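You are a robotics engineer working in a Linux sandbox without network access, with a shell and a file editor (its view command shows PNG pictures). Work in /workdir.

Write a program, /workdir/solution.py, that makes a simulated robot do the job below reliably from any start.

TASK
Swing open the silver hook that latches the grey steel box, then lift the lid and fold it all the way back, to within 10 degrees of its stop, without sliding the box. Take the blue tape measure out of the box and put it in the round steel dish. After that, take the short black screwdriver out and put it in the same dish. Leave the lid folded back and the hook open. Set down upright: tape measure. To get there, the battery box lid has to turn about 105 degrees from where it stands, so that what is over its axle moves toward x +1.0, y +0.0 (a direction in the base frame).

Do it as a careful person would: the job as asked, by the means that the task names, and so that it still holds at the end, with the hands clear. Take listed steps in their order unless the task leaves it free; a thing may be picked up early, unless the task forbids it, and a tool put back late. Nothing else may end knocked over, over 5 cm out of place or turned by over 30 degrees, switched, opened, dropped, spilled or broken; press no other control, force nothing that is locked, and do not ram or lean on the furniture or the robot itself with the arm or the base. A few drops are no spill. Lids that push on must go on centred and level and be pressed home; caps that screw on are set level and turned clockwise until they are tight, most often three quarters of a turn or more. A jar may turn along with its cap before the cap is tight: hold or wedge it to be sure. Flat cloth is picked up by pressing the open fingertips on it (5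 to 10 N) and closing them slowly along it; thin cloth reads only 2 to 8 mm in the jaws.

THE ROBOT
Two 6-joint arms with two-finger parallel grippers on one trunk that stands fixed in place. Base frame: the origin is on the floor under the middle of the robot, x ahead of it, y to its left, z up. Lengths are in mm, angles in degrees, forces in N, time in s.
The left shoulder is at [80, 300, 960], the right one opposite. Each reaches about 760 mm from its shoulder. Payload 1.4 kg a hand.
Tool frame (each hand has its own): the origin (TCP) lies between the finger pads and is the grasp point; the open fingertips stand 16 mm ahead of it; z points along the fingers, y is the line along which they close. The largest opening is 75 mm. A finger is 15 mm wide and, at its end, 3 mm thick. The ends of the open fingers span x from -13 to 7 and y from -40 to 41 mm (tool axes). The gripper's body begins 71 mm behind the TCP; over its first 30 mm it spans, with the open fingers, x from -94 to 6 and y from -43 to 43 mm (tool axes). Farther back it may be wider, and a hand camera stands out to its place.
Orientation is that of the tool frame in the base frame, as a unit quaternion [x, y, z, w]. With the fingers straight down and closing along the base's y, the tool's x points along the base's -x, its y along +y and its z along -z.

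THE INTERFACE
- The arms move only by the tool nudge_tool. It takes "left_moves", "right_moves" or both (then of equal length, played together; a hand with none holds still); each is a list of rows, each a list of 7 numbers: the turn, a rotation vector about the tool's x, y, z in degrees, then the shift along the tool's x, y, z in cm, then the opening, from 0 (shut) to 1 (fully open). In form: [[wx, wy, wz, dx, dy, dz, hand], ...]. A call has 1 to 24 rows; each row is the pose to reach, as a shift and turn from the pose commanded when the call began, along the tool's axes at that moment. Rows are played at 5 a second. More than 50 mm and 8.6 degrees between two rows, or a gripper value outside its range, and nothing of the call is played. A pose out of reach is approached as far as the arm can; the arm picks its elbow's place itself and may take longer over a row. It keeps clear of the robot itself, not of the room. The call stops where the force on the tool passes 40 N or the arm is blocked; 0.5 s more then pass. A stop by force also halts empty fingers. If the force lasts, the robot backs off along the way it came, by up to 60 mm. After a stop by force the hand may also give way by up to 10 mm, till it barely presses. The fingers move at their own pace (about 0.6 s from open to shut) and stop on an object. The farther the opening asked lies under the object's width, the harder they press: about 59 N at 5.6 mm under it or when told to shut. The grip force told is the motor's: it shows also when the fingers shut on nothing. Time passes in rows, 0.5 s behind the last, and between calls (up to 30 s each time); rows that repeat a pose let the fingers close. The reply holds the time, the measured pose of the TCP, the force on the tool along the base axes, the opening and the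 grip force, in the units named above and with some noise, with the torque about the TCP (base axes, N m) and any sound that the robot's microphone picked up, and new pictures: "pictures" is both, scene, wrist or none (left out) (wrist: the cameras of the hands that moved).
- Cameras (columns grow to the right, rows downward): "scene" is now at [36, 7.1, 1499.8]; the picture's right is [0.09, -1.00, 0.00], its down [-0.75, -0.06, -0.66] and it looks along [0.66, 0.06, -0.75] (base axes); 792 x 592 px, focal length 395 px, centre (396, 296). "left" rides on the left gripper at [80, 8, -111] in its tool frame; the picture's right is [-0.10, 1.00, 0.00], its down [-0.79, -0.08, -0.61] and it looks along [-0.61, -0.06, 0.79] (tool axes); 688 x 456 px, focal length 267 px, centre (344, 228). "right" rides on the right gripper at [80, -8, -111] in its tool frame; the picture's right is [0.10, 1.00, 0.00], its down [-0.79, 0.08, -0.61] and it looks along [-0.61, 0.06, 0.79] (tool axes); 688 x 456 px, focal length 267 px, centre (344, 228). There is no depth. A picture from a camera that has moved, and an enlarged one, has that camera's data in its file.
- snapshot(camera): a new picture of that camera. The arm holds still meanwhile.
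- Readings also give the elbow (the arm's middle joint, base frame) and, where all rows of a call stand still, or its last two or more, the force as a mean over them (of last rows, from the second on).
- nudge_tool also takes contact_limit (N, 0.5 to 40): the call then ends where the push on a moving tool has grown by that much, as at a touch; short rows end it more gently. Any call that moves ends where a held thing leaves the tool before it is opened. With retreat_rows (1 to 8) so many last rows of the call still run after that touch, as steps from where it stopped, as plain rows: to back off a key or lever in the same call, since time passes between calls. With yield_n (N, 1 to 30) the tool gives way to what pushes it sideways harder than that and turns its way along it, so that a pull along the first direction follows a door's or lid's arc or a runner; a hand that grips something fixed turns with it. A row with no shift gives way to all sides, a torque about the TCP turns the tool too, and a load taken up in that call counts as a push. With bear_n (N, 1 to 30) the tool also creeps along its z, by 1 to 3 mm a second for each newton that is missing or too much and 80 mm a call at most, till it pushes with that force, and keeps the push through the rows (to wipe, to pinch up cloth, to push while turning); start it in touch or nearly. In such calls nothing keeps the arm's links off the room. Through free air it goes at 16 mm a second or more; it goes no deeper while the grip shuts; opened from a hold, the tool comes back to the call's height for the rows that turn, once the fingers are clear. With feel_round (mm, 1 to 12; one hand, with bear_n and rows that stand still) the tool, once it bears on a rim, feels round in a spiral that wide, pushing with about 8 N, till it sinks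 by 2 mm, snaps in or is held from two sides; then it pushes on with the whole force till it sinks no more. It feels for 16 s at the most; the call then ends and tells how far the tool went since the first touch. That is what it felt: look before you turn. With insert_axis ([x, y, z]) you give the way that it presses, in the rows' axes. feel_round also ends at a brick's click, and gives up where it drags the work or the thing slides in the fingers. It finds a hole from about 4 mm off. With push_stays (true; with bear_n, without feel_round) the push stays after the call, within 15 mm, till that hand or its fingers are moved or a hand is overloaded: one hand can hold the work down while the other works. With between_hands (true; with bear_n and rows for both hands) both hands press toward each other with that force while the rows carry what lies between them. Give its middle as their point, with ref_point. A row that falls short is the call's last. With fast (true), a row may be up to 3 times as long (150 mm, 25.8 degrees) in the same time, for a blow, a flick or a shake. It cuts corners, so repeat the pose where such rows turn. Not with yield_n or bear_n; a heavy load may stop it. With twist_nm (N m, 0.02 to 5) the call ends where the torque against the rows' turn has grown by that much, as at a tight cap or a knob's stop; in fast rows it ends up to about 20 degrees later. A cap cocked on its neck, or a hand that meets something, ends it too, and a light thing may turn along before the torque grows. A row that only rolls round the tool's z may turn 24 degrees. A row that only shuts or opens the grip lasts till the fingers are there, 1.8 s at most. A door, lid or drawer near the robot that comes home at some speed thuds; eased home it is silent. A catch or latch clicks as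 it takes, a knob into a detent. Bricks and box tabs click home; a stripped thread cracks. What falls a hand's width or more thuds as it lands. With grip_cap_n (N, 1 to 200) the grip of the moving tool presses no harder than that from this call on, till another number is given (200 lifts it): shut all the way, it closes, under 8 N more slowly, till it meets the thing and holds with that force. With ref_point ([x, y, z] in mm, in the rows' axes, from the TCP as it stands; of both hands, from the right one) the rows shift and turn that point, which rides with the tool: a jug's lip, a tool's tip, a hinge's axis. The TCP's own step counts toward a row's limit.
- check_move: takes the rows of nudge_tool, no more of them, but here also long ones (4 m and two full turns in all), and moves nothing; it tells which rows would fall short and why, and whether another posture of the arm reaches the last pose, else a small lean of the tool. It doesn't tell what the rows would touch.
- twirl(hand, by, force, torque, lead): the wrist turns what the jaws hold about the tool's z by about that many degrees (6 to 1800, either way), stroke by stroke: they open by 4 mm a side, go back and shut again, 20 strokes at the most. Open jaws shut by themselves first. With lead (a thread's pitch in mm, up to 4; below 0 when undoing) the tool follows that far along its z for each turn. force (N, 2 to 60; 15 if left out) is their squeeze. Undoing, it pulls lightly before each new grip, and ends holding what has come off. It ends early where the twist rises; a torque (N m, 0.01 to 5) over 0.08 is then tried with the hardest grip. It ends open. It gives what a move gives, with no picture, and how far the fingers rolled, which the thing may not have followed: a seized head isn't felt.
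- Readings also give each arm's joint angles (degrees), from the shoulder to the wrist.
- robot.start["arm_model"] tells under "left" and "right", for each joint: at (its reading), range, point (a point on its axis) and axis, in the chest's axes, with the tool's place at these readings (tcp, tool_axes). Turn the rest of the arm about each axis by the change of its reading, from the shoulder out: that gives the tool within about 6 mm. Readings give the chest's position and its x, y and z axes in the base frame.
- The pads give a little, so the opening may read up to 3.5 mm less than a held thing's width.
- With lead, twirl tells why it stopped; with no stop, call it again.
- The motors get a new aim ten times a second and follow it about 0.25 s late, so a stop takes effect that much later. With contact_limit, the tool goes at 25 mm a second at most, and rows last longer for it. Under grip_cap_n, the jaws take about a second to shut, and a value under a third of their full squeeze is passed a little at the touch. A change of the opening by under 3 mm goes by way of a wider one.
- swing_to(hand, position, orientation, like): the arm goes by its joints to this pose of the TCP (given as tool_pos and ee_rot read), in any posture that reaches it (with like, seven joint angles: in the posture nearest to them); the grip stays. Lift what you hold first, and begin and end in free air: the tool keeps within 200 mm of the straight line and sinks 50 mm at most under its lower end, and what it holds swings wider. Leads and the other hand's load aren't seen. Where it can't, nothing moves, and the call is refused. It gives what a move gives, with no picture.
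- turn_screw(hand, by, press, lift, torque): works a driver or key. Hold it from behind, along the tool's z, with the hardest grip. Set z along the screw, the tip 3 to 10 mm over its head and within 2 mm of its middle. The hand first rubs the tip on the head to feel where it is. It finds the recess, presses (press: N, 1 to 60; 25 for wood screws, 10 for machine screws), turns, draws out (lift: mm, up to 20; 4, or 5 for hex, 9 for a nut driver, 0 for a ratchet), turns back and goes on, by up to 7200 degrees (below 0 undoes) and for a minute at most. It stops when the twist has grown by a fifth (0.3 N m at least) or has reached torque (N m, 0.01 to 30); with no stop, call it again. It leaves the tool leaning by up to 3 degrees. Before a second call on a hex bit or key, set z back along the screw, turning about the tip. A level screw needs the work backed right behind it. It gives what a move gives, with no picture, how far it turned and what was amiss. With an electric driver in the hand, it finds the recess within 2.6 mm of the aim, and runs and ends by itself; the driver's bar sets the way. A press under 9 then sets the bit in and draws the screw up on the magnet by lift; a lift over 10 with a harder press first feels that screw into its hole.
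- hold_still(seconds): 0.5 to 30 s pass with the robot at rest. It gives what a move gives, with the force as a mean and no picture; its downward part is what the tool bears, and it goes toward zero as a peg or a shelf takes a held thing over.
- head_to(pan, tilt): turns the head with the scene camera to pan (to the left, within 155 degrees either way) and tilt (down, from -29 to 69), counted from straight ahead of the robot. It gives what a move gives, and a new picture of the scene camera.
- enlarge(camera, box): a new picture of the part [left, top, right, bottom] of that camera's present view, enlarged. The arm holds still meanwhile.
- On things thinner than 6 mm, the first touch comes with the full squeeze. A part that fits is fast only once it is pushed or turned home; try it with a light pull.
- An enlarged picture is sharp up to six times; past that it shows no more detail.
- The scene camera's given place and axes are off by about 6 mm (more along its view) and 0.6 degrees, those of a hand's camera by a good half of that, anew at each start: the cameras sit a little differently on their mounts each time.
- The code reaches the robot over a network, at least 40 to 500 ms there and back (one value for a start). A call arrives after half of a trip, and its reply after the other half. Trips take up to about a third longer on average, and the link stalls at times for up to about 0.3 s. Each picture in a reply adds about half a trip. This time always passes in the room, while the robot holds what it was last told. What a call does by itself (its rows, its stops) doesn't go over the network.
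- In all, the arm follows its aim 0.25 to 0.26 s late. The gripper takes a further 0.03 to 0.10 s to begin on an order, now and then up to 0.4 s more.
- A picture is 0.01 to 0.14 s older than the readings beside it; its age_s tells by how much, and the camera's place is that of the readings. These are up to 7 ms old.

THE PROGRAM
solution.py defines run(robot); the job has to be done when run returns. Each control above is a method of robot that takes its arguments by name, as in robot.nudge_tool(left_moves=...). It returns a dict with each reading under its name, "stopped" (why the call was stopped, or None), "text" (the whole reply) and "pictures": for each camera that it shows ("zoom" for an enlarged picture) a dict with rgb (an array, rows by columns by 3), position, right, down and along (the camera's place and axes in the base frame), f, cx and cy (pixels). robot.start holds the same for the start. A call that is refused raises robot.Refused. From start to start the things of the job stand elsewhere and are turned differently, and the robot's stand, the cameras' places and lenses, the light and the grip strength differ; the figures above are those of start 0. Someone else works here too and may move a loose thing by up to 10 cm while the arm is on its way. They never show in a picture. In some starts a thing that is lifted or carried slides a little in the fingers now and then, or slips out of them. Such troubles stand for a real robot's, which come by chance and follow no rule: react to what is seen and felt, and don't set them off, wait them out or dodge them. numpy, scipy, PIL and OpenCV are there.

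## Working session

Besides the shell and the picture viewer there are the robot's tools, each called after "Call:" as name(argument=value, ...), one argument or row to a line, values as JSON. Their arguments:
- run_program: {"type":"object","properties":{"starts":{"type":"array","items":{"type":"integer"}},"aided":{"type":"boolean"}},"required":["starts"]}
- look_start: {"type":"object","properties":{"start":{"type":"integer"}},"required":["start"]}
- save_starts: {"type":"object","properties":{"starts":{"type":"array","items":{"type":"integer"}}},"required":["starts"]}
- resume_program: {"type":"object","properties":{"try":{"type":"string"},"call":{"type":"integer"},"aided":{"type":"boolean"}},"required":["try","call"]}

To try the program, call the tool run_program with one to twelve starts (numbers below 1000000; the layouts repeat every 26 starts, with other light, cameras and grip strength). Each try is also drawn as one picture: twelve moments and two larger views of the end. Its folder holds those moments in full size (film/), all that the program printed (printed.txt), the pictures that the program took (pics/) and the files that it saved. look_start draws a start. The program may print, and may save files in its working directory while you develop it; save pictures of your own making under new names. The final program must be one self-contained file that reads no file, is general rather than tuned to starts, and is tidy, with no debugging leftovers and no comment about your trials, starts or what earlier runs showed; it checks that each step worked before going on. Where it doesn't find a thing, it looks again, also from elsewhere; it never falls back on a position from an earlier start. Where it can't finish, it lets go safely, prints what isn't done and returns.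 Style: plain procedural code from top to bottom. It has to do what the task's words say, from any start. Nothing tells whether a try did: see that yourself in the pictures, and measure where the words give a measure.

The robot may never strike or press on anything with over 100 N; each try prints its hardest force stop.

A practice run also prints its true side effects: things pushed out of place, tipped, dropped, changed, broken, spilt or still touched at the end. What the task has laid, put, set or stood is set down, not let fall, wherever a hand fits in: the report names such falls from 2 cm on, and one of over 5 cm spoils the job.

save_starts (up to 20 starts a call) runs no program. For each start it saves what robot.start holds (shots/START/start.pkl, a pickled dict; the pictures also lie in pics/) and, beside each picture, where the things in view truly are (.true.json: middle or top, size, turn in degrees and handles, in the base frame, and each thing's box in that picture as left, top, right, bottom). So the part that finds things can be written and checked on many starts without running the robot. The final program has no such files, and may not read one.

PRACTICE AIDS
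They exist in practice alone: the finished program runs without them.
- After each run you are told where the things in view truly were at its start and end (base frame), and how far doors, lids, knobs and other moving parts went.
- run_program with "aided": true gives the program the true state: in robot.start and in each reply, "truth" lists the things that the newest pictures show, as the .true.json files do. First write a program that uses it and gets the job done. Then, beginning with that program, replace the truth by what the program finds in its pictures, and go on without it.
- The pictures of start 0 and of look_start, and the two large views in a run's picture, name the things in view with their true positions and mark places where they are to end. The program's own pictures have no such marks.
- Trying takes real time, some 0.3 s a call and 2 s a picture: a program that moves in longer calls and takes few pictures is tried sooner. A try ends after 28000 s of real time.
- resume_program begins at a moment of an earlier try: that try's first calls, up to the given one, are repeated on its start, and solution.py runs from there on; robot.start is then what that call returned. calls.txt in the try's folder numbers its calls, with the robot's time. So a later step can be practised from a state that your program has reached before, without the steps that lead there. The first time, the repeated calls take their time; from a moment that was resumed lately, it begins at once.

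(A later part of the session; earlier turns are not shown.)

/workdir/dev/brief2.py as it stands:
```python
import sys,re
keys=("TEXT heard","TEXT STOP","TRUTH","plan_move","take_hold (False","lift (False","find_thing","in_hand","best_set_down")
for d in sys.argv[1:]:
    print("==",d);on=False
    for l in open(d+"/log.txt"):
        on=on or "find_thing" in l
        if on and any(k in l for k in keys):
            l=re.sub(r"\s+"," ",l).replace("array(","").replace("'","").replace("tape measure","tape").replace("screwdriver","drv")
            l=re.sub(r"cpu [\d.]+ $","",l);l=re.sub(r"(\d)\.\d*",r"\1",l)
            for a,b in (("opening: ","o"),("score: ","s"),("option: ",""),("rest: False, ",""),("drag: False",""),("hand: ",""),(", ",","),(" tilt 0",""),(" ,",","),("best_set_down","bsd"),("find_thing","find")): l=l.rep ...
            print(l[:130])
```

```bash
cd /workdir/runs; python ../dev/brief2.py 020_start136 | cut -c1-220 | tail -50; echo; python ../dev/brief2.py 020_start151 | cut -c1-220 | tail -70
```

```text
== 020_start136
[69 156s] find (tape,([-11,-50,764,89]),sc129)) 
[69 156s] find (drv,([-10,59,764,-90]),sc122)) 
[69 156s] plan_move {right,o58,s-3,[180,40,0,0,0,17],} 
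[84 197s] TRUTH {tape: [-15,-36,796,-91] tilt 1} 
[84 197s] in_hand SLID tape [28 0 37 ] [1 3 1] 
[84 197s] bsd {s-0,[0,0],} [ -87 -389 774 165] 
[85 201s] TEXT STOP nudge_tool stopped in row 7 (right hand): the held thing left the tool; the commanded pose is now the measured
[92 218s] TRUTH {tape: [-36,-67,764,-73] tilt 90,stub: [-12,59,764,-90],stee: [-83,-361,760,-152],box: [432,8,45]} 
[96 223s] find (tape,([-44,-48,764,18]),sc69)) 
[98 227s] find (tape,None) 
[100 230s] find (tape,None) 
[102 235s] find (tape,None) 
[106 248s] find (tape,None) 
[110 262s] find (tape,None) 
[113 270s] find (tape,None) 
[116 276s] find (tape,None) 
[123 304s] find (tape,None) 
[130 332s] find (tape,None) 

== 020_start151
[61 151s] find (tape,([ -9,-50,764,88]),sc126)) 
[61 151s] find (drv,([-12,59,764,-96]),sc127)) 
[61 151s] plan_move {left,o75,s-40,[180,50,0,-15,0,16],rest: True,} 
[77 196s] TRUTH {hook: 67,tape: [-12,-27,844,-105] tilt 1} 
[77 196s] bsd {s-34,[0,0],} [-110 -270 760 135] 
[80 206s] TRUTH {tape: [-128,-257,852,-44] tilt 1} 
[82 210s] TRUTH {tape: [-118,-266,804,-43] tilt 1} 
[97 228s] TRUTH {tape: [-111,-272,760,-43] tilt 1} 
[97 228s] plan_move {right,o58,s-13,[180,57,0,0,1,12],} 
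[116 276s] TRUTH {tape: [-128,-257,843,-39] tilt 1} 
[116 276s] bsd {s-8,[0,0],} [ -26 -340 774 164] 
[119 284s] TRUTH {tape: [-56,-327,866,-16] tilt 1} 
[121 289s] TRUTH {tape: [-41,-336,809,-16] tilt 4} 
[135 310s] TRUTH {tape: [-24,-344,774,-14] tilt 1} 
[135 310s] plan_move {left,o58,s-67,[180,10,-6,-15,0,10],rest: True,} 
[151 358s] TRUTH {stub: [-6,54,850,-91]} 
[151 358s] bsd {s-58,[-30,-10],} [-110 -270 760 15] 
[155 372s] TRUTH {stub: [-104,-185,886,21] tilt 31} 
[157 378s] TRUTH {stub: [-120,-254,797,19] tilt 32} 
[171 397s] TRUTH {stub: [-107,-274,760,21]} 
[171 397s] plan_move {right,o58,s-29,[0,30,-6,0,0,10],} 
[192 448s] TRUTH {stub: [-116,-267,852,13] tilt 1} 
[192 448s] bsd None None 
[192 448s] bsd {s-0,[0,0],} [-110 -270 760 -0] 
[194 451s] TRUTH {stub: [-118,-272,851,-7] tilt 6} 
[196 456s] TRUTH {stub: [-107,-276,809,-8] tilt 6} 
[212 475s] TRUTH {stub: [-99,-274,760,-8]} 
[212 475s] plan_move {right,o58,s-28,[0,30,0,0,0,13],} 
[226 495s] TRUTH {stub: [-114,-268,840,-7] tilt 1} 
[226 495s] bsd {s-27,[-20,-20],} [ -35 -393 774 4] 
[228 500s] TRUTH {stub: [-60,-355,869,4] tilt 26} 
[230 507s] TRUTH {stub: [-46,-380,817,6] tilt 30} 
[244 528s] TRUTH {stub: [-22,-397,774,10],stee: [-32,-374,760,4]} 
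```

View /workdir/runs/020_start136/film.png

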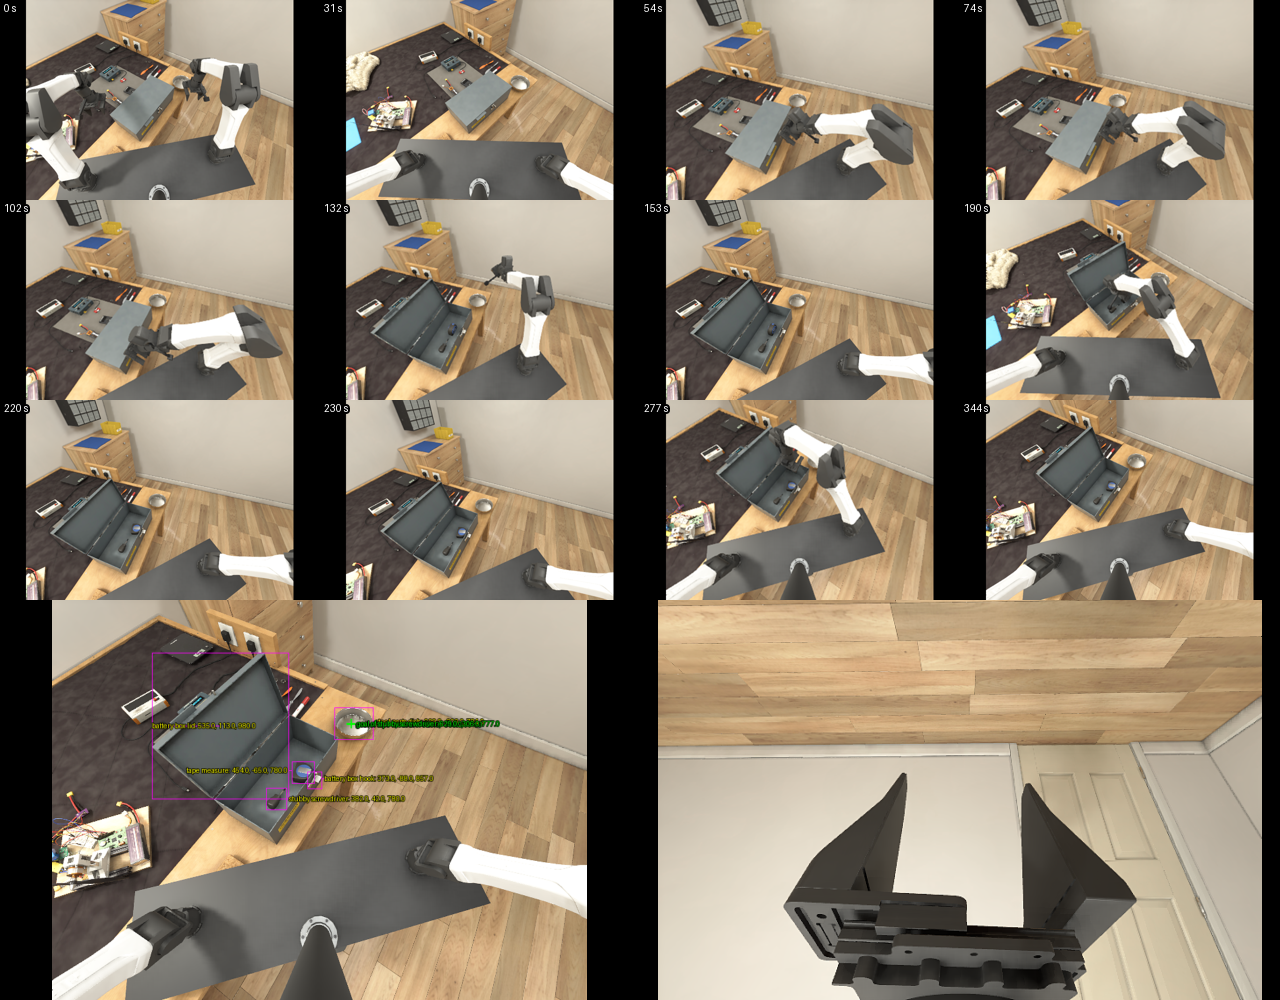

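```bash
cd /workdir/runs; grep -n "^\[\(7[89]\|8[0-9]\|9[0-2]\) " 020_start136/log.txt | cut -c1-260 | head -60; sed -n 78,93p 020_start136/calls.txt | cut -c1-200
```

```text
152:[78 188s] settle<take_hold r at [-12.  -36.3 835.4] lag [-1.5  0.   2.5] F [-9.3 -1.8 -0.1] w 57.6 
153:[79 190s] glide<take_hold r at [ -6.8 -40.4 813.8] lag [2.9 2.  7.2] F [-0.1  0.4  1.8] w 57.6 
154:[80 191s] settle<take_hold r at [-10.8 -44.9 797.3] lag [2.2 0.9 6.9] F [-0.7  0.1  1.2] w 57.6 
155:[81 193s] set_fingers<take_hold r at [-10.6 -45.  797.1] lag [2.4 0.8 6.7] F [-2.8  0.5  2.3] w 31.7 
156:[81 193s]   take_hold (True, 'tape measure') cpu 3.1
157:[82 195s] glide<lift r at [-15.6 -42.5 806.5] lag [ -9.4   1.7 -20.4] F [ 0.  -1.4 -4. ] w 31.7 
158:[83 197s] glide<lift r at [-13.2 -29.1 880.2] lag [ -5.6   0.5 -20.4] F [-6.8 -1.4 -4.8] w 31.1 
159:[84 197s]     TRUTH {'tape': '[-15, -36, 796, -91] tilt 1'}
160:[84 197s]   fit_thing ('tape', array([-14.1, -33.9, 848.7,  89.6]), 0.57) cpu 0.1
161:[84 197s]   fit_thing ('tape', array([-14.4, -30.2, 831.3,  90.1]), 0.63) cpu 0.1
162:[84 197s]   fit_thing ('tape', array([-14.4, -28.9, 831.1,  90.6]), 0.7) cpu 0.1
163:[84 197s]   fit_thing ('tape', array([-15. , -32. , 802.9,  88.6]), 0.86) cpu 0.1
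164:[84 197s]   fit_thing ('tape', array([-15. , -33.4, 800. ,  87.5]), 0.94) cpu 0.1
165:[84 197s]   in_hand SLID tape measure [28.9  0.2 37. ] [1.3 3.5 1.5]
166:[84 197s]   hand_view  cpu 0.7
167:[84 197s]   lift (True, 'tape measure') cpu 0.7
168:[84 197s]   best_set_down {'score': -0.6, 'option': [0.0, 0.0], 'rest': False, 'drag': False} [ -87.1 -389.6  774.   165.6]
169:[84 197s]   free_path 3 cpu 0.7
170:[85 201s] TEXT stopped in row 7 (right hand): the held thing left the tool; the commanded pose is now the measured one
171:[85 201s] TEXT STOP nudge_tool 'stopped in row 7 (right hand): the held thing left the tool; the commanded pose is now the measured one' right joints allow a turn about the tool's z of: [50.0, -190.0] | stopped in row 7 (right hand): the held thing left th
172:[85 201s] travel<come_over r at [ -9.1 -82.3 982.7] lag [  44.1   72.1 -160.7] F [ 0.8 -0.1  1.9] w 0.0 STOPPED
173:[86 202s] set_fingers<let_go r at [ -9.9 -81.9 980.5] lag [-0.9  0.4 -2.2] F [-1.3  0.5  0.4] w 42.7 
174:[87 206s] glide<let_go r at [ -14.4  -76.3 1016.6] lag [-0.9 -0.1 -3.3] F [-7.8 -0.1 -4.1] w 42.7 
175:[88 207s] glide<let_go r at [ -16.8  -69.6 1060.9] lag [  1.7  -1.1 -13.3] F [-6.4 -1.  -5.8] w 42.7 
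176:[89 208s]   free_path 2 cpu 0.0
177:[90 212s] travel<park r at [-546.5 -418.8 1057.6] lag [-0.3 -0.1 -0.1] F [ 0.3 -6.4  4.1] w 42.7 
178:[91 217s] travel<park r at [-940.9   75.1 1059.4] lag [-0.6 -0.6 -1.8] F [-6.6  0.1  3.2] w 42.7 
179:[92 218s]     TRUTH {'tape': '[-36, -67, 764, -73] tilt 90', 'stub': '[-12, 59, 764, -90] tilt 0', 'stee': '[-83, -361, 760, -152] tilt 0', 'box': [432.0, 8.0, 45.0]}
180:[92 218s]   face  cpu 0.1
181:[92 218s]   find_dish [ -79.2 -359.     0. ] cpu 0.3
78 188.4 s nudge_tool
79 189.8 s nudge_tool
80 190.8 s nudge_tool
81 192.6 s nudge_tool
82 194.8 s nudge_tool
83 196.8 s nudge_tool
84 197.0 s snapshot
85 200.8 s nudge_tool
86 202.5 s nudge_tool
87 205.7 s nudge_tool
88 207.1 s nudge_tool
89 208.0 s swing_to
90 212.5 s nudge_tool
91 216.9 s nudge_tool
92 218.4 s head_to
93 220.2 s head_to
```

```bash
cd /workdir/dev; cat p88_carry.py
```

```text
# ---------------------------------------------------------------- moving the things

def locate_dish_from_head(rig):
    """Looks for the dish where it was last seen and beside the box. Tells whether it was found."""
    world = rig["world"]
    points = [apply(world["box"], (u, v, DISH_RIM)) for u, v in ((0, -300), (0, 300), (0, -700), (0, 700))]
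    for point in points if world["dish"] is None else [np.r_[world["dish"], DISH_RIM]]:
        place = find_dish(world, face(rig, point), point, 400 if world["dish"] is None else 130)
        if place is not None:
            middle = apply(inv(world["box"]), (*place, DISH_RIM))
            closer = find_dish(world, view_of(rig, middle - (130, 130, 40), middle + (130, 130, 0)), place, 40)
            world["dish"] = place if closer is None else closer
            return True
    return False


def survey_pose(world, hand, point):
    """A pose from which the hand's camera looks steeply down on a point of the box frame."""
    options = combinations(range(-180, 180, 20), range(-10, 51, 15), range(-90, 91, 45), (0, 60, 120))
    axes = tool_axes(*options[:, :3].T)
    target = apply(world["box"], point)
    toward_arm = unit((BASE_X - target[0], SIDE[hand] * BASE_Y - target[1], 0))
    tools = frames(axes, target + 190 * UP + options[:, 3:] * toward_arm)
    cameras = tools @ camera_mount(hand)
    ways = unit(target - cameras[:, :3, 3])
    local = np.einsum("nji,nj->ni", cameras[:, :3, :3], ways)
    aside = np.maximum(np.abs(local[:, 0] / local[:, 2]), np.abs(local[:, 1] / local[:, 2] + 0.45))
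    usable = (joints_for(hand, tools)[1] > 5) & (local[:, 2] > 0)
    balls = hand_balls(hand, FULL_OPENING)
    best, score = best_of(np.where(usable, -40 * aside ** 2 - 100 * (1 + ways[:, 2]), -np.inf),
                          lambda batch: gap_score(clearance(world, hand, tools[batch], balls), 20, 40))
    return None if best is None else {"hand": hand, "tool": tools[best], "score": score}


def search_views(rig):
    """Pictures of the places where a thing may be, first from the head and then from a hand, each with its rectangle."""
    world = rig["world"]
    park_both(rig)
    locate_dish_from_head(rig)
    dish = apply(inv(world["box"]), (*world["dish"], 0))[:2]
    for middle, half in (((0, 0), (95, 190)), (dish, (70, 70)), ((-25, -350), (144, 168)), ((-130, 0), (24, 216))):
        yield view_of(rig, (*np.subtract(middle, half) - 25, TABLE), (*np.add(middle, half) + 25, RIM)), middle, half
    for middle in ((-20, -60), (-20, 80), dish, (-20, -140), (-20, 150), (-20, -260)):
        plan = best_plan([survey_pose(world, hand, (*middle, BOX_FLOOR)) for hand in SIDE])
        if plan:
            park(rig, OTHER[plan["hand"]])
            set_fingers(rig, plan["hand"], FULL_OPENING, 1)
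            travel(rig, plan["hand"], plan["tool"])
            view, box_seen = locate_hand(rig, plan["hand"])
            locate_dish(rig, plan["hand"], view, box_seen)
            yield view, middle, (115, 140)


def look_for(rig, names):
    """Finds things anew: it looks on until a picture shows each clearly, and else takes the likeliest place."""
    world, best = rig["world"], dict.fromkeys(names)
    for name in names:
        world["things"].pop(name, None)
    for view, middle, half in search_views(rig):
        for name in names:
            if name not in world["things"]:
                best[name] = best_plan([best[name], *find_thing(world, view, name, middle, half)])
                if best[name] and best[name]["score"] > 1.1:
                    world["things"][name] = best[name]["pose"]
        if all(name in world["things"] for name in names):
            return
    for name in names:
        if not best[name] or best[name]["score"] < 0.85:
            raise GiveUp(f"the {name} could not be found")
        world["things"][name] = best[name]["pose"]


def in_dish(world, name):
    """Whether all of a thing is within the dish's rim."""
    if name not in world["things"]:
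        return False
    balls = moved_balls(world["things"][name], THING_BALLS[name])
    return (norm(balls[:, :2] - world["dish"]) + balls[:, 3]).max() < DISH_RADIUS + 3


def lookout_over(rig, hand, tool):
    """A pose well above a grip or set-down, from which the hand's camera has it well in its picture."""
    options = combinations((HOVER, 110, 130, 150), range(-36, 37, 9))
    poses = backed_off(tool, options[:, :1]) @ frames(spin(options[:, 1:] * (0, 1, 0)), np.zeros(3))
    cameras = poses @ camera_mount(hand)
    aside = np.degrees(np.arccos((unit(tool[:3, 3] - cameras[:, :3, 3]) * cameras[:, :3, 2]).sum(axis=1)))
    scores = 0.1 * options[:, 0] - 0.2 * np.abs(options[:, 1]) - np.maximum(aside - 21, 0)
    scores -= 2 * np.maximum(25 - clearance(rig["world"], hand, poses, tool_balls(rig, hand)), 0)
    return poses[np.argmax(scores - 20 * np.maximum(5 - joints_for(hand, poses)[1], 0))]


def take_hold(rig, name, plan, must_see):
    """Closes the fingers on a thing and tells whether they hold it. Where it lies otherwise than planned, that is noted."""
    world, hand = rig["world"], plan["hand"]
    planned, tool = world["things"][name], plan["tool"]
    park(rig, OTHER[hand])
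    set_fingers(rig, hand, plan["opening"], 1)
    travel(rig, hand, lookout_over(rig, hand, tool))
    for last_look in (False, True):
        view, _ = locate_hand(rig, hand, 0.5 if last_look else 1.0)
        pose = see_again(world, view, name)
        if pose is None and must_see:
            if last_look:
                glide(rig, hand, [backed_off(tool, HOVER)])
            del world["things"][name]
            return False
        pose = world["things"][name] = world["things"][name] if pose is None else pose
        change = inv(planned) @ pose
        if norm(change[:2, 3]) > 9 or norm(spin_of(change[:3, :3])) > 12:
            return False
        tool = shifted(plan["tool"], apply(pose, GRIP_POINT[name]) - apply(planned, GRIP_POINT[name]))
        if not last_look:
            travel(rig, hand, backed_off(tool, NEAR), 20)
        settle(rig, hand, backed_off(tool, NEAR), 4.0)
    glide(rig, hand, [backed_off(tool, 9)], 10)
    if norm(true_pose(rig, hand)[:3, 3] - backed_off(tool, 9)[:3, 3]) < 14:
        settle(rig, hand, tool)
        set_fingers(rig, hand, 0, 2)
    del world["things"][name]
    if not is_holding(rig, hand):
        let_go(rig, hand, plan["opening"])
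    return is_holding(rig, hand)


def lift(rig, name, plan):
    """Lifts the thing in the fingers and tells whether it has come along."""
    hand = plan["hand"]
    squared = rig["width"][hand] < SQUARED_WIDTH
    rig["held"][hand], tool = (name, plan["held"] if squared else plan["askew"]), true_pose(rig, hand)
    for height, step in ((20, 6), (HOVER, 15)):
        glide(rig, hand, [backed_off(tool, height)], step)
        if not is_holding(rig, hand):
            let_go(rig, hand, plan["opening"])
            return False
    hand_view(rig, hand)
    return True


def drag(rig, plan):
    """Slides the thing in the fingers along what it rests on, and lets go of it."""
    hand = plan["hand"]
    glide(rig, hand, [plan["drag"] @ shifted(true_pose(rig, hand), 2 * UP)], 6)
    let_go(rig, hand, plan["opening"])


def let_go(rig, hand, opening):
    """Opens the fingers and draws the hand straight away."""
    rig["held"][hand] = None
    set_fingers(rig, hand, opening, 3)
    pose = true_pose(rig, hand)
    glide(rig, hand, [backed_off(pose, NEAR)], 7)
    glide(rig, hand, [backed_off(pose, HOVER)], 20)


def lower_to_rest(rig, hand, tool):
    """Lowers the load in small steps until it is borne. Returns how far above the planned height that was."""
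    glide(rig, hand, [backed_off(tool, 24)], 8)
    lags = [lag_of(rig, hand)[2]]
    for _ in range(14):
        miss = tool[:3, 3] - true_pose(rig, hand)[:3, 3]
        if not is_holding(rig, hand) or len(lags) > 1 and lags[-1] > max(np.median(lags) + 6, lags[-2] + 2):
            break
        play(rig, hand, [shifted(rig["command"][hand], (*np.clip(0.5 * miss[:2], -3, 3), -5))])
        lags.append(lag_of(rig, hand)[2])
    play(rig, hand, [shifted(rig["command"][hand], 4 * UP)])
    return -miss[2]


def check_dish(rig, hand, doubt):
    """Looks at the dish from a hand, and at the tape measure in it. Returns the view and whether the dish is seen."""
    world, before = rig["world"], rig["world"]["dish"]
    tape_inside = in_dish(world, TAPE)
    view, box_seen = locate_hand(rig, hand, doubt)
    seen = locate_dish(rig, hand, view, box_seen)
    if tape_inside:
        world["things"][TAPE] = shifted(world["things"][TAPE], (*(world["dish"] - before), 0))
        pose = see_again(world, view, TAPE)
        if pose is not None:
            world["things"][TAPE] = pose
    return view, seen


def come_over(rig, hand, way, in_the_dish):
    """Brings a load to just over its spot. Returns how far that spot has shifted, or None where a new plan is needed."""
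    world, load, anchor, shift = rig["world"], rig["held"][hand], rig["world"]["dish"], np.zeros(3)
    for last_look in (False, True):
        tool = shifted(way["tool"], shift)
        travel(rig, hand, *((backed_off(tool, NEAR), 15) if last_look else (lookout_over(rig, hand, tool), 25)))
        if not is_holding(rig, hand):
            return None
        if not check_dish(rig, hand, 0.5 if last_look else 1.0)[1] and in_the_dish and not last_look:
            locate_dish_from_head(rig)
        shift = np.r_[world["dish"] - anchor, 0] * in_the_dish
        if norm(shift) > 12 or rig["held"][hand] is not load:
            return None
    return shift


def set_down(rig, name, hand, spots, short=0):
    """Takes a held thing to one of some spots (None: in the dish) and notes where it is. Tells whether it was held all the way."""
    world, slack = rig["world"], 16
    for _ in range(9):
        opening = RELEASE_OPENING if rig["width"][hand] < SQUARED_WIDTH else min(rig["width"][hand] + 13, FULL_OPENING)
        way = best_set_down(world, hand, name, rig["held"][hand][1], spots or spots_in_dish(world, name, short), opening)
        if way is None:
            spots = rests(world, name)
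            continue
        shift = come_over(rig, hand, way, spots is None)
        too_high = np.inf if shift is None else lower_to_rest(rig, hand, shifted(way["tool"], shift))
        if not is_holding(rig, hand):
            let_go(rig, hand, opening)
            return False
        if too_high < slack:
            let_go(rig, hand, opening)
            set_fingers(rig, hand, FULL_OPENING, 2)
            view, _ = check_dish(rig, hand, 0.7)
            pose = see_again(dict(world, things={**world["things"], name: shifted(way["spot"], shift)}), view, name)
            if pose is not None:
                world["things"][name] = pose
            return True
        if shift is not None:
            slack += 6
            glide(rig, hand, [backed_off(true_pose(rig, hand), NEAR)])
    raise GiveUp(f"the {name} cannot be set down")


def move_to_dish(rig, name):
    """Brings a thing into the dish by as many moves as it takes. If it falls in, it is taken up and set down properly."""
    world, last, fallen = rig["world"], None, False
    for _ in range(10):
        must_see = True
        if name not in world["things"]:
            look_for(rig, [name])
            must_see = last is None or norm(world["things"][name][:3, 3] - last[:3, 3]) > 6
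        if in_dish(world, name) and not fallen:
            return
        last = world["things"][name]
        plan = plan_move(dict(world, joints=dict.fromkeys(SIDE, PARKED)), name)
        if plan is None and not must_see:
            break
        if plan is None:
            del world["things"][name]
        elif take_hold(rig, name, plan, must_see):
            if plan["drag"] is not None:
                drag(rig, plan)
            elif lift(rig, name, plan):
                fallen = not set_down(rig, name, plan["hand"], plan["rests"], plan["short"])
    if not in_dish(world, name):
        raise GiveUp(f"the {name} cannot be taken to the dish")


def look_over_dish(rig):
    """With the arms clear, makes sure of where the things are."""
    world = rig["world"]
    park_both(rig)
    middle = apply(inv(world["box"]), (*world["dish"], DISH_RIM))
    view = view_of(rig, middle - (100, 100, 40), middle + (100, 100, 40))
    missing = [name for name in (TAPE, DRIVER) if see_again(world, view, name) is None]
    if missing:
        look_for(rig, missing)
```

```bash
cd /workdir/dev; cat p86_plan.py
```

```text
# ---------------------------------------------------------------- planning grips and set-downs

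GRIP_POINT = {TAPE: np.array([0.0, 0.0, 34.0]), DRIVER: on_driver_axis(-28)}
GRIP_SHIFTS = {TAPE: np.array([(0, 0, 0), (0, 0, 11), (0, 0, 20), (0, 0, 27.0)]), DRIVER: np.array([(0, 0, 0), (12, 0, -1.5)])}
OPENINGS = (46.0, 58.0, 75.0)
LEAST_GAP = 2.0
PAD = np.array([-4.0, 0.0, 3.0])
SQUARED_WIDTH, RELEASE_OPENING = 38.0, 43.0
NEAR, HOVER = 40.0, 95.0
LEANS = combinations((0, 180), (-30, -20, -10, 0, 10, 20, 30, 40, 50, 57, 63))
ANY_LEAN = np.zeros(len(LEANS))
STOP_COST = 15.0


def fingertips(opening):
    """Corners of the fingers' front halves, as balls in the tool frame."""
    return np.array([(x, side * (opening / 2 + thick), z, 0) for z, far, thick in FINGER_CUTS[:5] for x in (far, 7) for side in (1, -1)])


def moved_balls(T, balls):
    return np.c_[apply(T, balls[:, :3]), balls[:, 3]]


def lowest(poses, balls):
    """Height of the lowest point of some balls, for each pose."""
    return (poses[:, 2, :3] @ balls[:, :3].T - balls[:, 3]).min(axis=1) + poses[:, 2, 3]


def backed_off(tools, distance):
    """Poses from which the tool comes down between or onto something: up, and a little back along the fingers."""
    y, z = tools[..., :3, 1], tools[..., :3, 2]
    return frames(tools[..., :3, :3], tools[..., :3, 3] + distance * unit(UP - y * y[..., 2:] - 0.4 * z))


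def reach_score(hand, tools):
    """How easily the arm reaches poses and the way to them (0 at best, -inf where it does not).

    What is lacking at the top of that way, the hand can make up for by leaning a little.
    """
    above = backed_off(tools, HOVER)
    nearer = frames(above[:, :3, :3], above[:, :3, 3] + 28 * unit((BASE_X, SIDE[hand] * BASE_Y, SHOULDER_Z) - above[:, :3, 3]))
    there, high, leaning = (joints_for(hand, poses)[1] for poses in (tools, above, nearer))
    room = np.minimum(there, high)
    return np.where(room > 3, 0.6 * (np.minimum(room, 15) - 15), np.where(np.minimum(there, leaning) > 3, -22, -np.inf))


def gap_score(gap, least, wanted):
    return np.where(gap > least, -14 * (np.maximum(wanted - gap, 0) / (wanted - least)) ** 2, -np.inf)


def best_of(bounds, rate):
    """Index and value of the greatest bounds + rate(indices). No rating is above 0, so few are needed."""
    order = np.argsort(-bounds)[:min(900, np.isfinite(bounds).sum())]
    best, value = None, -np.inf
    for first in range(0, len(order), 60):
        batch = order[first:first + 60]
        if bounds[batch[0]] < value + 2:
            break
        values = bounds[batch] + rate(batch)
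        if values.max() > value:
            best, value = batch[np.argmax(values)], values.max()
    return best, value


def best_plan(plans):
    return max(filter(None, plans), key=lambda plan: plan["score"], default=None)


def square_grips(name):
    """Tool poses on a thing, in its own frame, for each lean of the fingers along it."""
    axes = tool_axes(*LEANS.T, 0.0)
    grips = frames(axes, GRIP_POINT[name] - axes @ PAD)
    short = np.maximum(3 - lowest(grips, fingertips(FULL_OPENING)), 0) / -axes[:, 2, 2]
    short = np.minimum(short, 6) if name == DRIVER else np.maximum(LEANS[:, 1] - 50, 0)
    return frames(axes, grips[:, :3, 3] - axes[:, :, 2] * short[:, None])


def room_score(world, hand, name, tools, opening):
    """Rates the room that the hand has at some grips or set-downs and on its way there."""
    balls = hand_balls(hand, opening)
    gap = np.min([clearance(world, hand, backed_off(tools, distance), balls, (name, "floor", "dish")) for distance in (0, NEAR, HOVER)], axis=0)
    gap = np.minimum(gap, lowest(tools, palm_balls(hand)) - BOX_FLOOR)
    to_dish = (dish_distance(world, centres_of(tools, balls)) - balls[:, 3]).min(axis=1)
    return gap_score(gap, LEAST_GAP, 18) + gap_score(to_dish, 0, 8) / 2


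def surface_points(name):
    """Points all over a thing, in its own frame."""
    if name == DRIVER:
        places = np.arange(-47.5, 47, 2.5)
        radii = np.interp(places, *np.transpose(DRIVER_PROFILE + [(5.1, 2.5)]))
        return np.vstack([circle(r, 12) @ np.eye(3)[1:] + on_driver_axis(x) for x, r in zip(places, radii)])
    ring = np.vstack([line_of(a, b, 6)[1:] for a, b in zip(np.roll(TAPE_PROFILE, 1, axis=0), TAPE_PROFILE)]) - (0, 31)
    layers = [(1.0, 0), (1.0, 14), (1.0, -14)] + [(scale, y) for scale in (0.75, 0.5, 0.25) for y in (16.3, -16.3)]
    return np.vstack([np.insert(ring * scale + (0, 31), 1, y, axis=1) for scale, y in layers])


@functools.cache
def grip_table(name, opening):
    """The ways to close the fingers on a thing from an opening, in the thing's frame, and how well each holds.

    A grip may be askew. Where it is only a little so, the fingers square the thing as they close; far askew, it serves only to drag it.
    """
    options = combinations(range(len(LEANS)), range(-30, 31, 6), range(-90, 91, 15), range(len(GRIP_SHIFTS[name])))
    leans, skews, shifts = options[:, 0].astype(int), options[:, 1:3], GRIP_SHIFTS[name][options[:, 3].astype(int)]
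    points, turns = GRIP_POINT[name] + shifts, Rotation.from_euler("xz", skews, degrees=True).as_matrix()
    squares = frames(np.eye(3), shifts) @ square_grips(name)[leans]
    skewed = frames(turns, points) @ frames(np.eye(3), -points)
    tools = skewed @ squares
    short = np.maximum(2.5 - lowest(tools, fingertips(opening)), 0) / np.maximum(-tools[:, 2, 2], 0.1)
    back = frames(np.eye(3), short[:, None] * (0, 0, -1))
    tools, squares = tools @ back, squares @ back
    depth = points[:, 2] - lowest(squares, fingertips(opening))
    keep = depth > 3.5
    x, y, z = np.moveaxis(((surface_points(name) - tools[keep, None, :3, 3]) @ tools[keep, :3, :3]).astype(np.float32), -1, 0)
    passed = (z < 18) & (x < 9 + 0.15 * (16 - z)) & (x > -11 - 1.05 * (16 - z))
    slack = np.full(len(tools), -1.0)
    slack[keep] = opening / 2 - np.abs(y * passed).max(axis=1)
    scores = gap_score(slack, 3, 11) / 2 + gap_score(depth, 3.5, 12) - np.abs(LEANS[leans, 1]) / 20
    scores -= np.interp(norm(shifts), (0, 12, 20, 27), (0, 2.8, 9.5, 16))
    scores -= 0.02 * skews[:, 0] ** 2 + np.interp(np.abs(skews[:, 1]), (0, 15, 30, 60, 90), (0, 2, 25, 16, 8))
    keep = np.isfinite(scores)
    return {"tools": tools[keep], "squares": squares[keep], "leans": leans[keep], "yaws": skews[keep, 1], "scores": scores[keep],
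            "options": np.c_[LEANS[leans], options[:, 1:], depth][keep]}


def best_grip(world, hand, name, pose, onward=ANY_LEAN, least=-np.inf, drag=None):
    """The best grip on a thing at a pose, counting the score of what follows for each lean. It may have to serve for a drag."""
    plans, ends, yaw_limit = [], [np.eye(4)] if drag is None else [np.eye(4), drag], 30 if drag is None else 90
    for opening in OPENINGS:
        table = grip_table(name, opening)
        bounds = table["scores"] + onward[table["leans"]]
        rows = np.flatnonzero((np.abs(table["yaws"]) <= yaw_limit) & (table["scores"] > least) & np.isfinite(bounds))
        rows = rows[joints_for(hand, pose @ table["tools"][rows])[1] > 3]
        palm = palm_balls(hand)
        rows = rows[(wall_distance(world, centres_of(pose @ table["tools"][rows], palm)) - palm[:, 3] > LEAST_GAP).all(axis=1)]
        tools = pose @ table["tools"][rows]
        best, score = best_of(bounds[rows] + np.min([reach_score(hand, end @ tools) for end in ends], axis=0),
                              lambda batch: np.min([room_score(world, hand, name, end @ tools[batch], opening) for end in ends], axis=0))
        if best is not None:
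            row = rows[best]
            plans.append({"hand": hand, "tool": tools[best], "opening": opening, "score": score, "drag": drag,
                          "held": inv(table["squares"][row]), "askew": inv(table["tools"][row]), "option": table["options"][row]})
    return best_plan(plans)


def best_set_down(world, hand, name, held, spots, opening=RELEASE_OPENING):
    """The best way to set a held thing down on one of some spots (poses and their scores), or None."""
    point, (poses, scores) = GRIP_POINT[name], spots
    skews = combinations((0,), range(-20, 21, 10)) if name == TAPE else combinations(range(-40, 41, 10), range(-30, 31, 10))
    skewed = frames(Rotation.from_euler("xy", skews, degrees=True).as_matrix(), point) @ frame(None, -point) @ inv(held)
    rise = -np.minimum(lowest(skewed, moved_balls(held, THING_BALLS[name])), lowest(skewed, fingertips(opening)) - 1)
    skewed[:, 2, 3] += rise
    tools = (poses[:, None] @ skewed).reshape(-1, 4, 4)
    bounds = (scores[:, None] - skews ** 2 @ (0.004, 0.008) - np.where(rise < 11, 0.1 * rise ** 2, np.inf)).ravel()
    best, score = best_of(bounds + reach_score(hand, tools), lambda batch: room_score(world, hand, name, tools[batch], opening))
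    if best is None:
        return None
    return {"tool": tools[best], "spot": poses[best // len(skews)], "score": score, "option": skews[best % len(skews)]}


def flat_frames(places, yaws, height):
    return frames(Rotation.from_euler("z", yaws[:, None], degrees=True).as_matrix(), np.c_[places, height + 0 * yaws])


def spots_in_dish(world, name, short):
    """Poses at which a thing can rest in the dish (or so far short of that as the hand needs), and their scores.

    The tape measure stands to one side and away from the arm, which leaves the way free for the screwdriver.
    """
    if name == TAPE:
        options = combinations(range(0, 360, 15), (0,), (-32, 32))
    else:
        options = combinations(range(0, 360, 10), range(-10, 16, 5), range(-36, 37, 4))
    poses = flat_frames(0 * options[:, 1:] + world["dish"], options[:, 0], DISH_FLOOR) @ flat_frames(options[:, 1:], 0 * options[:, 0], 0)
    if name == TAPE:
        away = unit(min((world["dish"] - (BASE_X, side * BASE_Y) for side in SIDE.values()), key=norm))
        bearings = np.degrees(np.arccos(np.clip(unit(poses[:, :2, 3] - world["dish"]) @ away, -1, 1)))
        return frame(None, short * UP) @ poses, -0.15 * np.abs(bearings - 55)
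    scores = 0
    for balls, least in ((THING_BALLS[name], 2), (np.array([(-28, y, 24, 0) for y in (-26, 26)]), 0)):
        centres = centres_of(poses, balls)
        to_tape = blocks_distance(centres, world["things"][TAPE], THING_BLOCKS[TAPE]) - balls[:, 3]
        scores += gap_score((dish_distance(world, centres) - balls[:, 3]).min(axis=1), least, 8) / 2
        scores += gap_score(to_tape.min(axis=1), 3, 12 if least else 24) / 2
    keep = np.argsort(-scores)[:60]
    return frame(None, short * UP) @ poses[keep], scores[keep]


def rests(world, name):
    """Poses in the box and on the bench beside it at which a thing can be put down for a new grip, and their scores."""
    places = [(-10, -125), (-10, -60), (0, 10), (-110, -270), (-75, -255), (10, -255)]
    options = np.array([(u, v, yaw) for u, v in places for yaw in range(0, 180 if name == TAPE else 360, 15)], float)
    poses = world["box"] @ flat_frames(options[:, :2], options[:, 2], np.where(options[:, 1] < -195, TABLE, BOX_FLOOR))
    balls = THING_BALLS[name]
    poses = poses[(room_distance(world, centres_of(poses, balls), (name, "floor")) - balls[:, 3]).min(axis=1) > 10]
    return poses, np.zeros(len(poses))


def ways_onward(world, name, spots):
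    """For each hand and each lean of its fingers, the score of the best way to set a thing down on some spots."""
    ways = {hand: [best_set_down(world, hand, name, inv(grip), spots) for grip in square_grips(name)] for hand in SIDE}
    return {hand: np.array([way["score"] if way else -np.inf for way in ways[hand]]) for hand in SIDE}


def plan_move(world, name):
    """The next grip on a thing and the spots to take it to: in the dish or, if need be, on the way to it."""
    if not any(best_grip(world, hand, name, world["things"][name]) for hand in SIDE):
        return plan_drag(world, name)
    for short in (0, 15, 30):
        onward = ways_onward(world, name, spots_in_dish(world, name, short))
        if np.isfinite(list(onward.values())).any():
            break
    else:
        raise GiveUp(f"no place in the dish is within reach for the {name}")

    def best_from(pose, least=-np.inf):
        return best_plan([best_grip(world, hand, name, pose, onward[hand], least) for hand in SIDE])

    best, spots = None, None
    for stops in range(3):
        plan = best_from(world["things"][name])
        best = best_plan([best, plan and dict(plan, rests=spots, short=short)])
        if stops == 2 or best and best["score"] > max(scores.max() for scores in onward.values()) - 2 * STOP_COST:
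            return best or plan_drag(world, name)
        poses = rests(world, name)[0]
        scores = np.array([plan["score"] - STOP_COST if plan else -np.inf for plan in (best_from(pose, -10) for pose in poses)])
        spots = poses, scores
        if name == TAPE:
            spots = np.concatenate([poses, poses @ flat_frame(0, 0, 180)]), np.tile(scores, 2)
        onward = ways_onward(world, name, spots)


def plan_drag(world, name):
    """A grip on a thing that lies where it cannot be gripped firmly, and the way to drag it to where it can."""
    pose, balls, drags = world["things"][name], THING_BALLS[name], []
    point = apply(pose, GRIP_POINT[name])
    for du, dv, turn in combinations((-55, -30, 0, 30, 55), (-40, 0, 40), (-30, 0, 30)):
        shift = world["box"][:3, :3] @ (du, dv, 0)
        moves = np.array([frame(None, share * shift) @ turn_about(point, (0, 0, share * turn)) for share in (0.25, 0.5, 0.75, 1)])
        gaps = (room_distance(world, centres_of(moves @ pose, balls), (name, "floor")) - balls[:, 3]).min(axis=1)
        if (du or dv or turn) and gaps.min() > 0 and gaps[-1] > 8 and apply(inv(world["box"]), point + shift)[0] > -115:
            after = best_plan([best_grip(world, hand, name, moves[-1] @ pose, least=-10) for hand in SIDE])
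            if after:
                drags.append((after["score"] - abs(turn) / 10 - norm(shift) / 20, moves[-1]))
    plans = []
    for score, drag in sorted(drags, key=lambda entry: -entry[0])[:12]:
        plan = best_plan([best_grip(world, hand, name, pose, drag=drag) for hand in SIDE])
        plans.append(plan and dict(plan, score=plan["score"] + score))
    return best_plan(plans)
```

```bash
cd /workdir/runs; grep -H "SLID\|left the tool; the commanded pose is now the measured one$" 01[3-9]_*/log.txt 020_*/log.txt | cut -c1-140; ls -d 01[3-9]_* 020_* | wc -l; grep -n "def hand_view" -A42 ../dev/p7_look.py | head -120
```

```text
016_start47/log.txt:[94 244s]   in_hand SLID tape measure [ 4.9 -0.   1.7] [-0.4  4.8  0. ]
016_start47/log.txt:[138 340s]   in_hand SLID tape measure [ 6.2 -0.  -0.3] [ 0.3 -1.2 -0.7]
016_start47/log.txt:[143 353s]   in_hand SLID tape measure [4.3 0.2 3.1] [0.4 6.9 0.7]
016_start47/log.txt:[145 357s]   in_hand SLID tape measure [ 5.  -0.2 -0.1] [-0.3  4.3 -0.8]
016_start57/log.txt:[83 217s]   in_hand SLID tape measure [-0.9  0.  -7.1] [0.8 0.4 0.3]
017_start74/log.txt:[124 267s] TEXT stopped in row 8 (right hand): the held thing left the tool; the commanded pose is now the measured one
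017_start74/log.txt:[124 267s] TEXT STOP nudge_tool 'stopped in row 8 (right hand): the held thing left the tool; the commanded pose is now 
017_start76/log.txt:[76 201s] TEXT stopped in row 19 (right hand): the held thing left the tool; the commanded pose is now the measured one
017_start76/log.txt:[76 201s] TEXT STOP nudge_tool 'stopped in row 19 (right hand): the held thing left the tool; the commanded pose is now 
018_start76/log.txt:[81 198s]   in_hand SLID tape measure [ 4.  -0.   5.1] [ 0.3 -0.7  0.1]
018_start79/log.txt:[83 204s]   in_hand SLID tape measure [3.8 0.  8.3] [ 0.6 -2.9  0.2]
018_start92/log.txt:[80 190s]   in_hand SLID tape measure [4.8 0.1 2.4] [ 0.9  4.4 -0.1]
018_start99/log.txt:[253 617s]   in_hand SLID screwdriver [3.  0.1 4.2] [ 0.1 20.1 -0.1]
019_start107/log.txt:[76 174s]   in_hand SLID tape measure [-2.   0.   5.3] [ 0.5 -1.6 -0.6]
019_start109/log.txt:[80 195s] TEXT stopped in row 5 (right hand): the held thing left the tool; the commanded pose is now the measured one
019_start109/log.txt:[80 195s] TEXT STOP nudge_tool 'stopped in row 5 (right hand): the held thing left the tool; the commanded pose is now 
019_start117/log.txt:[166 365s]   in_hand SLID screwdriver [ 1.3 -0.1  4.9] [-0.3 16.1 -0.1]
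019_start121/log.txt:[166 423s]   in_hand SLID screwdriver [-1.4  0.   5.4] [ 0.   0.5 -0.3]
020_start130/log.txt:[70 170s]   in_hand SLID tape measure [ 9.7  0.1 -4.9] [ 0.1 -1.8  0.3]
020_start130/log.txt:[74 181s]   in_hand SLID tape measure [5.  0.3 3.7] [ 0.9 -2.6  0.9]
020_start136/log.txt:[84 197s]   in_hand SLID tape measure [28.9  0.2 37. ] [1.3 3.5 1.5]
020_start136/log.txt:[85 201s] TEXT stopped in row 7 (right hand): the held thing left the tool; the commanded pose is now the measured one
020_start136/log.txt:[85 201s] TEXT STOP nudge_tool 'stopped in row 7 (right hand): the held thing left the tool; the commanded pose is now 
020_start138/log.txt:[85 215s]   in_hand SLID tape measure [5.9 0.2 5.9] [ 0.8  3.  -0. ]
53
57:def hand_view(rig, hand):
58-    """A new picture from a hand, with the gripper and its load marked and the camera at its best known pose."""
59-    view = make_view(rig["robot"].snapshot(camera=hand)["pictures"][hand])
60-    rig["read"][hand] = view["pose"] @ inv(camera_mount(hand))
61-    tool = true_pose(rig, hand)
62-    view["pose"] = tool @ rig["mount"][hand]
63-    pieces = [apply(tool, piece) for piece in hand_pieces(rig["width"][hand])]
64-    if rig["held"][hand]:
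65-        hide(view, pieces, 1)
66-        see_load(rig, hand, view)
67-        name, held = rig["held"][hand]
68-        pieces += [apply(tool @ held, corners_of(*block)) for block in THING_BLOCKS[name]]
69-    hide(view, pieces, 3)
70-    return view
71-
72-
73-def calibrate_camera(rig, hand, picture):
74-    """Finds how a hand's camera sits on its mount from the fingers in its picture."""
75-    edges = finger_edges(rig["width"][hand])
76-    x, share, _, _ = fit_edges(make_view(picture), lambda x, _: (moved(inv(nudged(camera_mount(hand), x)), edges), True),
77-                               np.zeros(6), [0.35, 0.35, 0.35, 2.8, 1.8, 2.8], search=3)
78-    if share > 0.4:
79-        rig["mount"][hand] = nudged(camera_mount(hand), x)
80-
81-
82-def locate_hand(rig, hand, doubt=1.0):
83-    """Corrects a hand's readings by the box's edges in its picture. Returns the view, and whether they fix its pose."""
84-    world, mount, before = rig["world"], rig["mount"][hand], rig["bias"][hand]
85-    edges, blocks, to_box = box_edges(world["lid"]), box_blocks(world["lid"]), inv(world["box"])
86-
87-    def model(x, with_visibility):
88-        camera = to_box @ nudged(rig["read"][hand], x) @ mount
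89-        return moved(inv(camera), edges), with_visibility and ~shaded(camera[:3, 3], edges[:, :3], blocks)
90-
91-    for second in (False, True):
92-        if second:
93-            take_in(rig, rig["robot"].hold_still(seconds=1.5))
94-        view = hand_view(rig, hand)
95-        x, share, count, errors = best_fit(view, model, before, np.repeat([3.0, 7.0], 3) * doubt * (1.6 if second else 1))
96-        if count <= 40:
97-            break
98-        if share > 0.72 and (second or norm(x[3:] - before[3:]) < 18):
99-            rig["bias"][hand] = x
```

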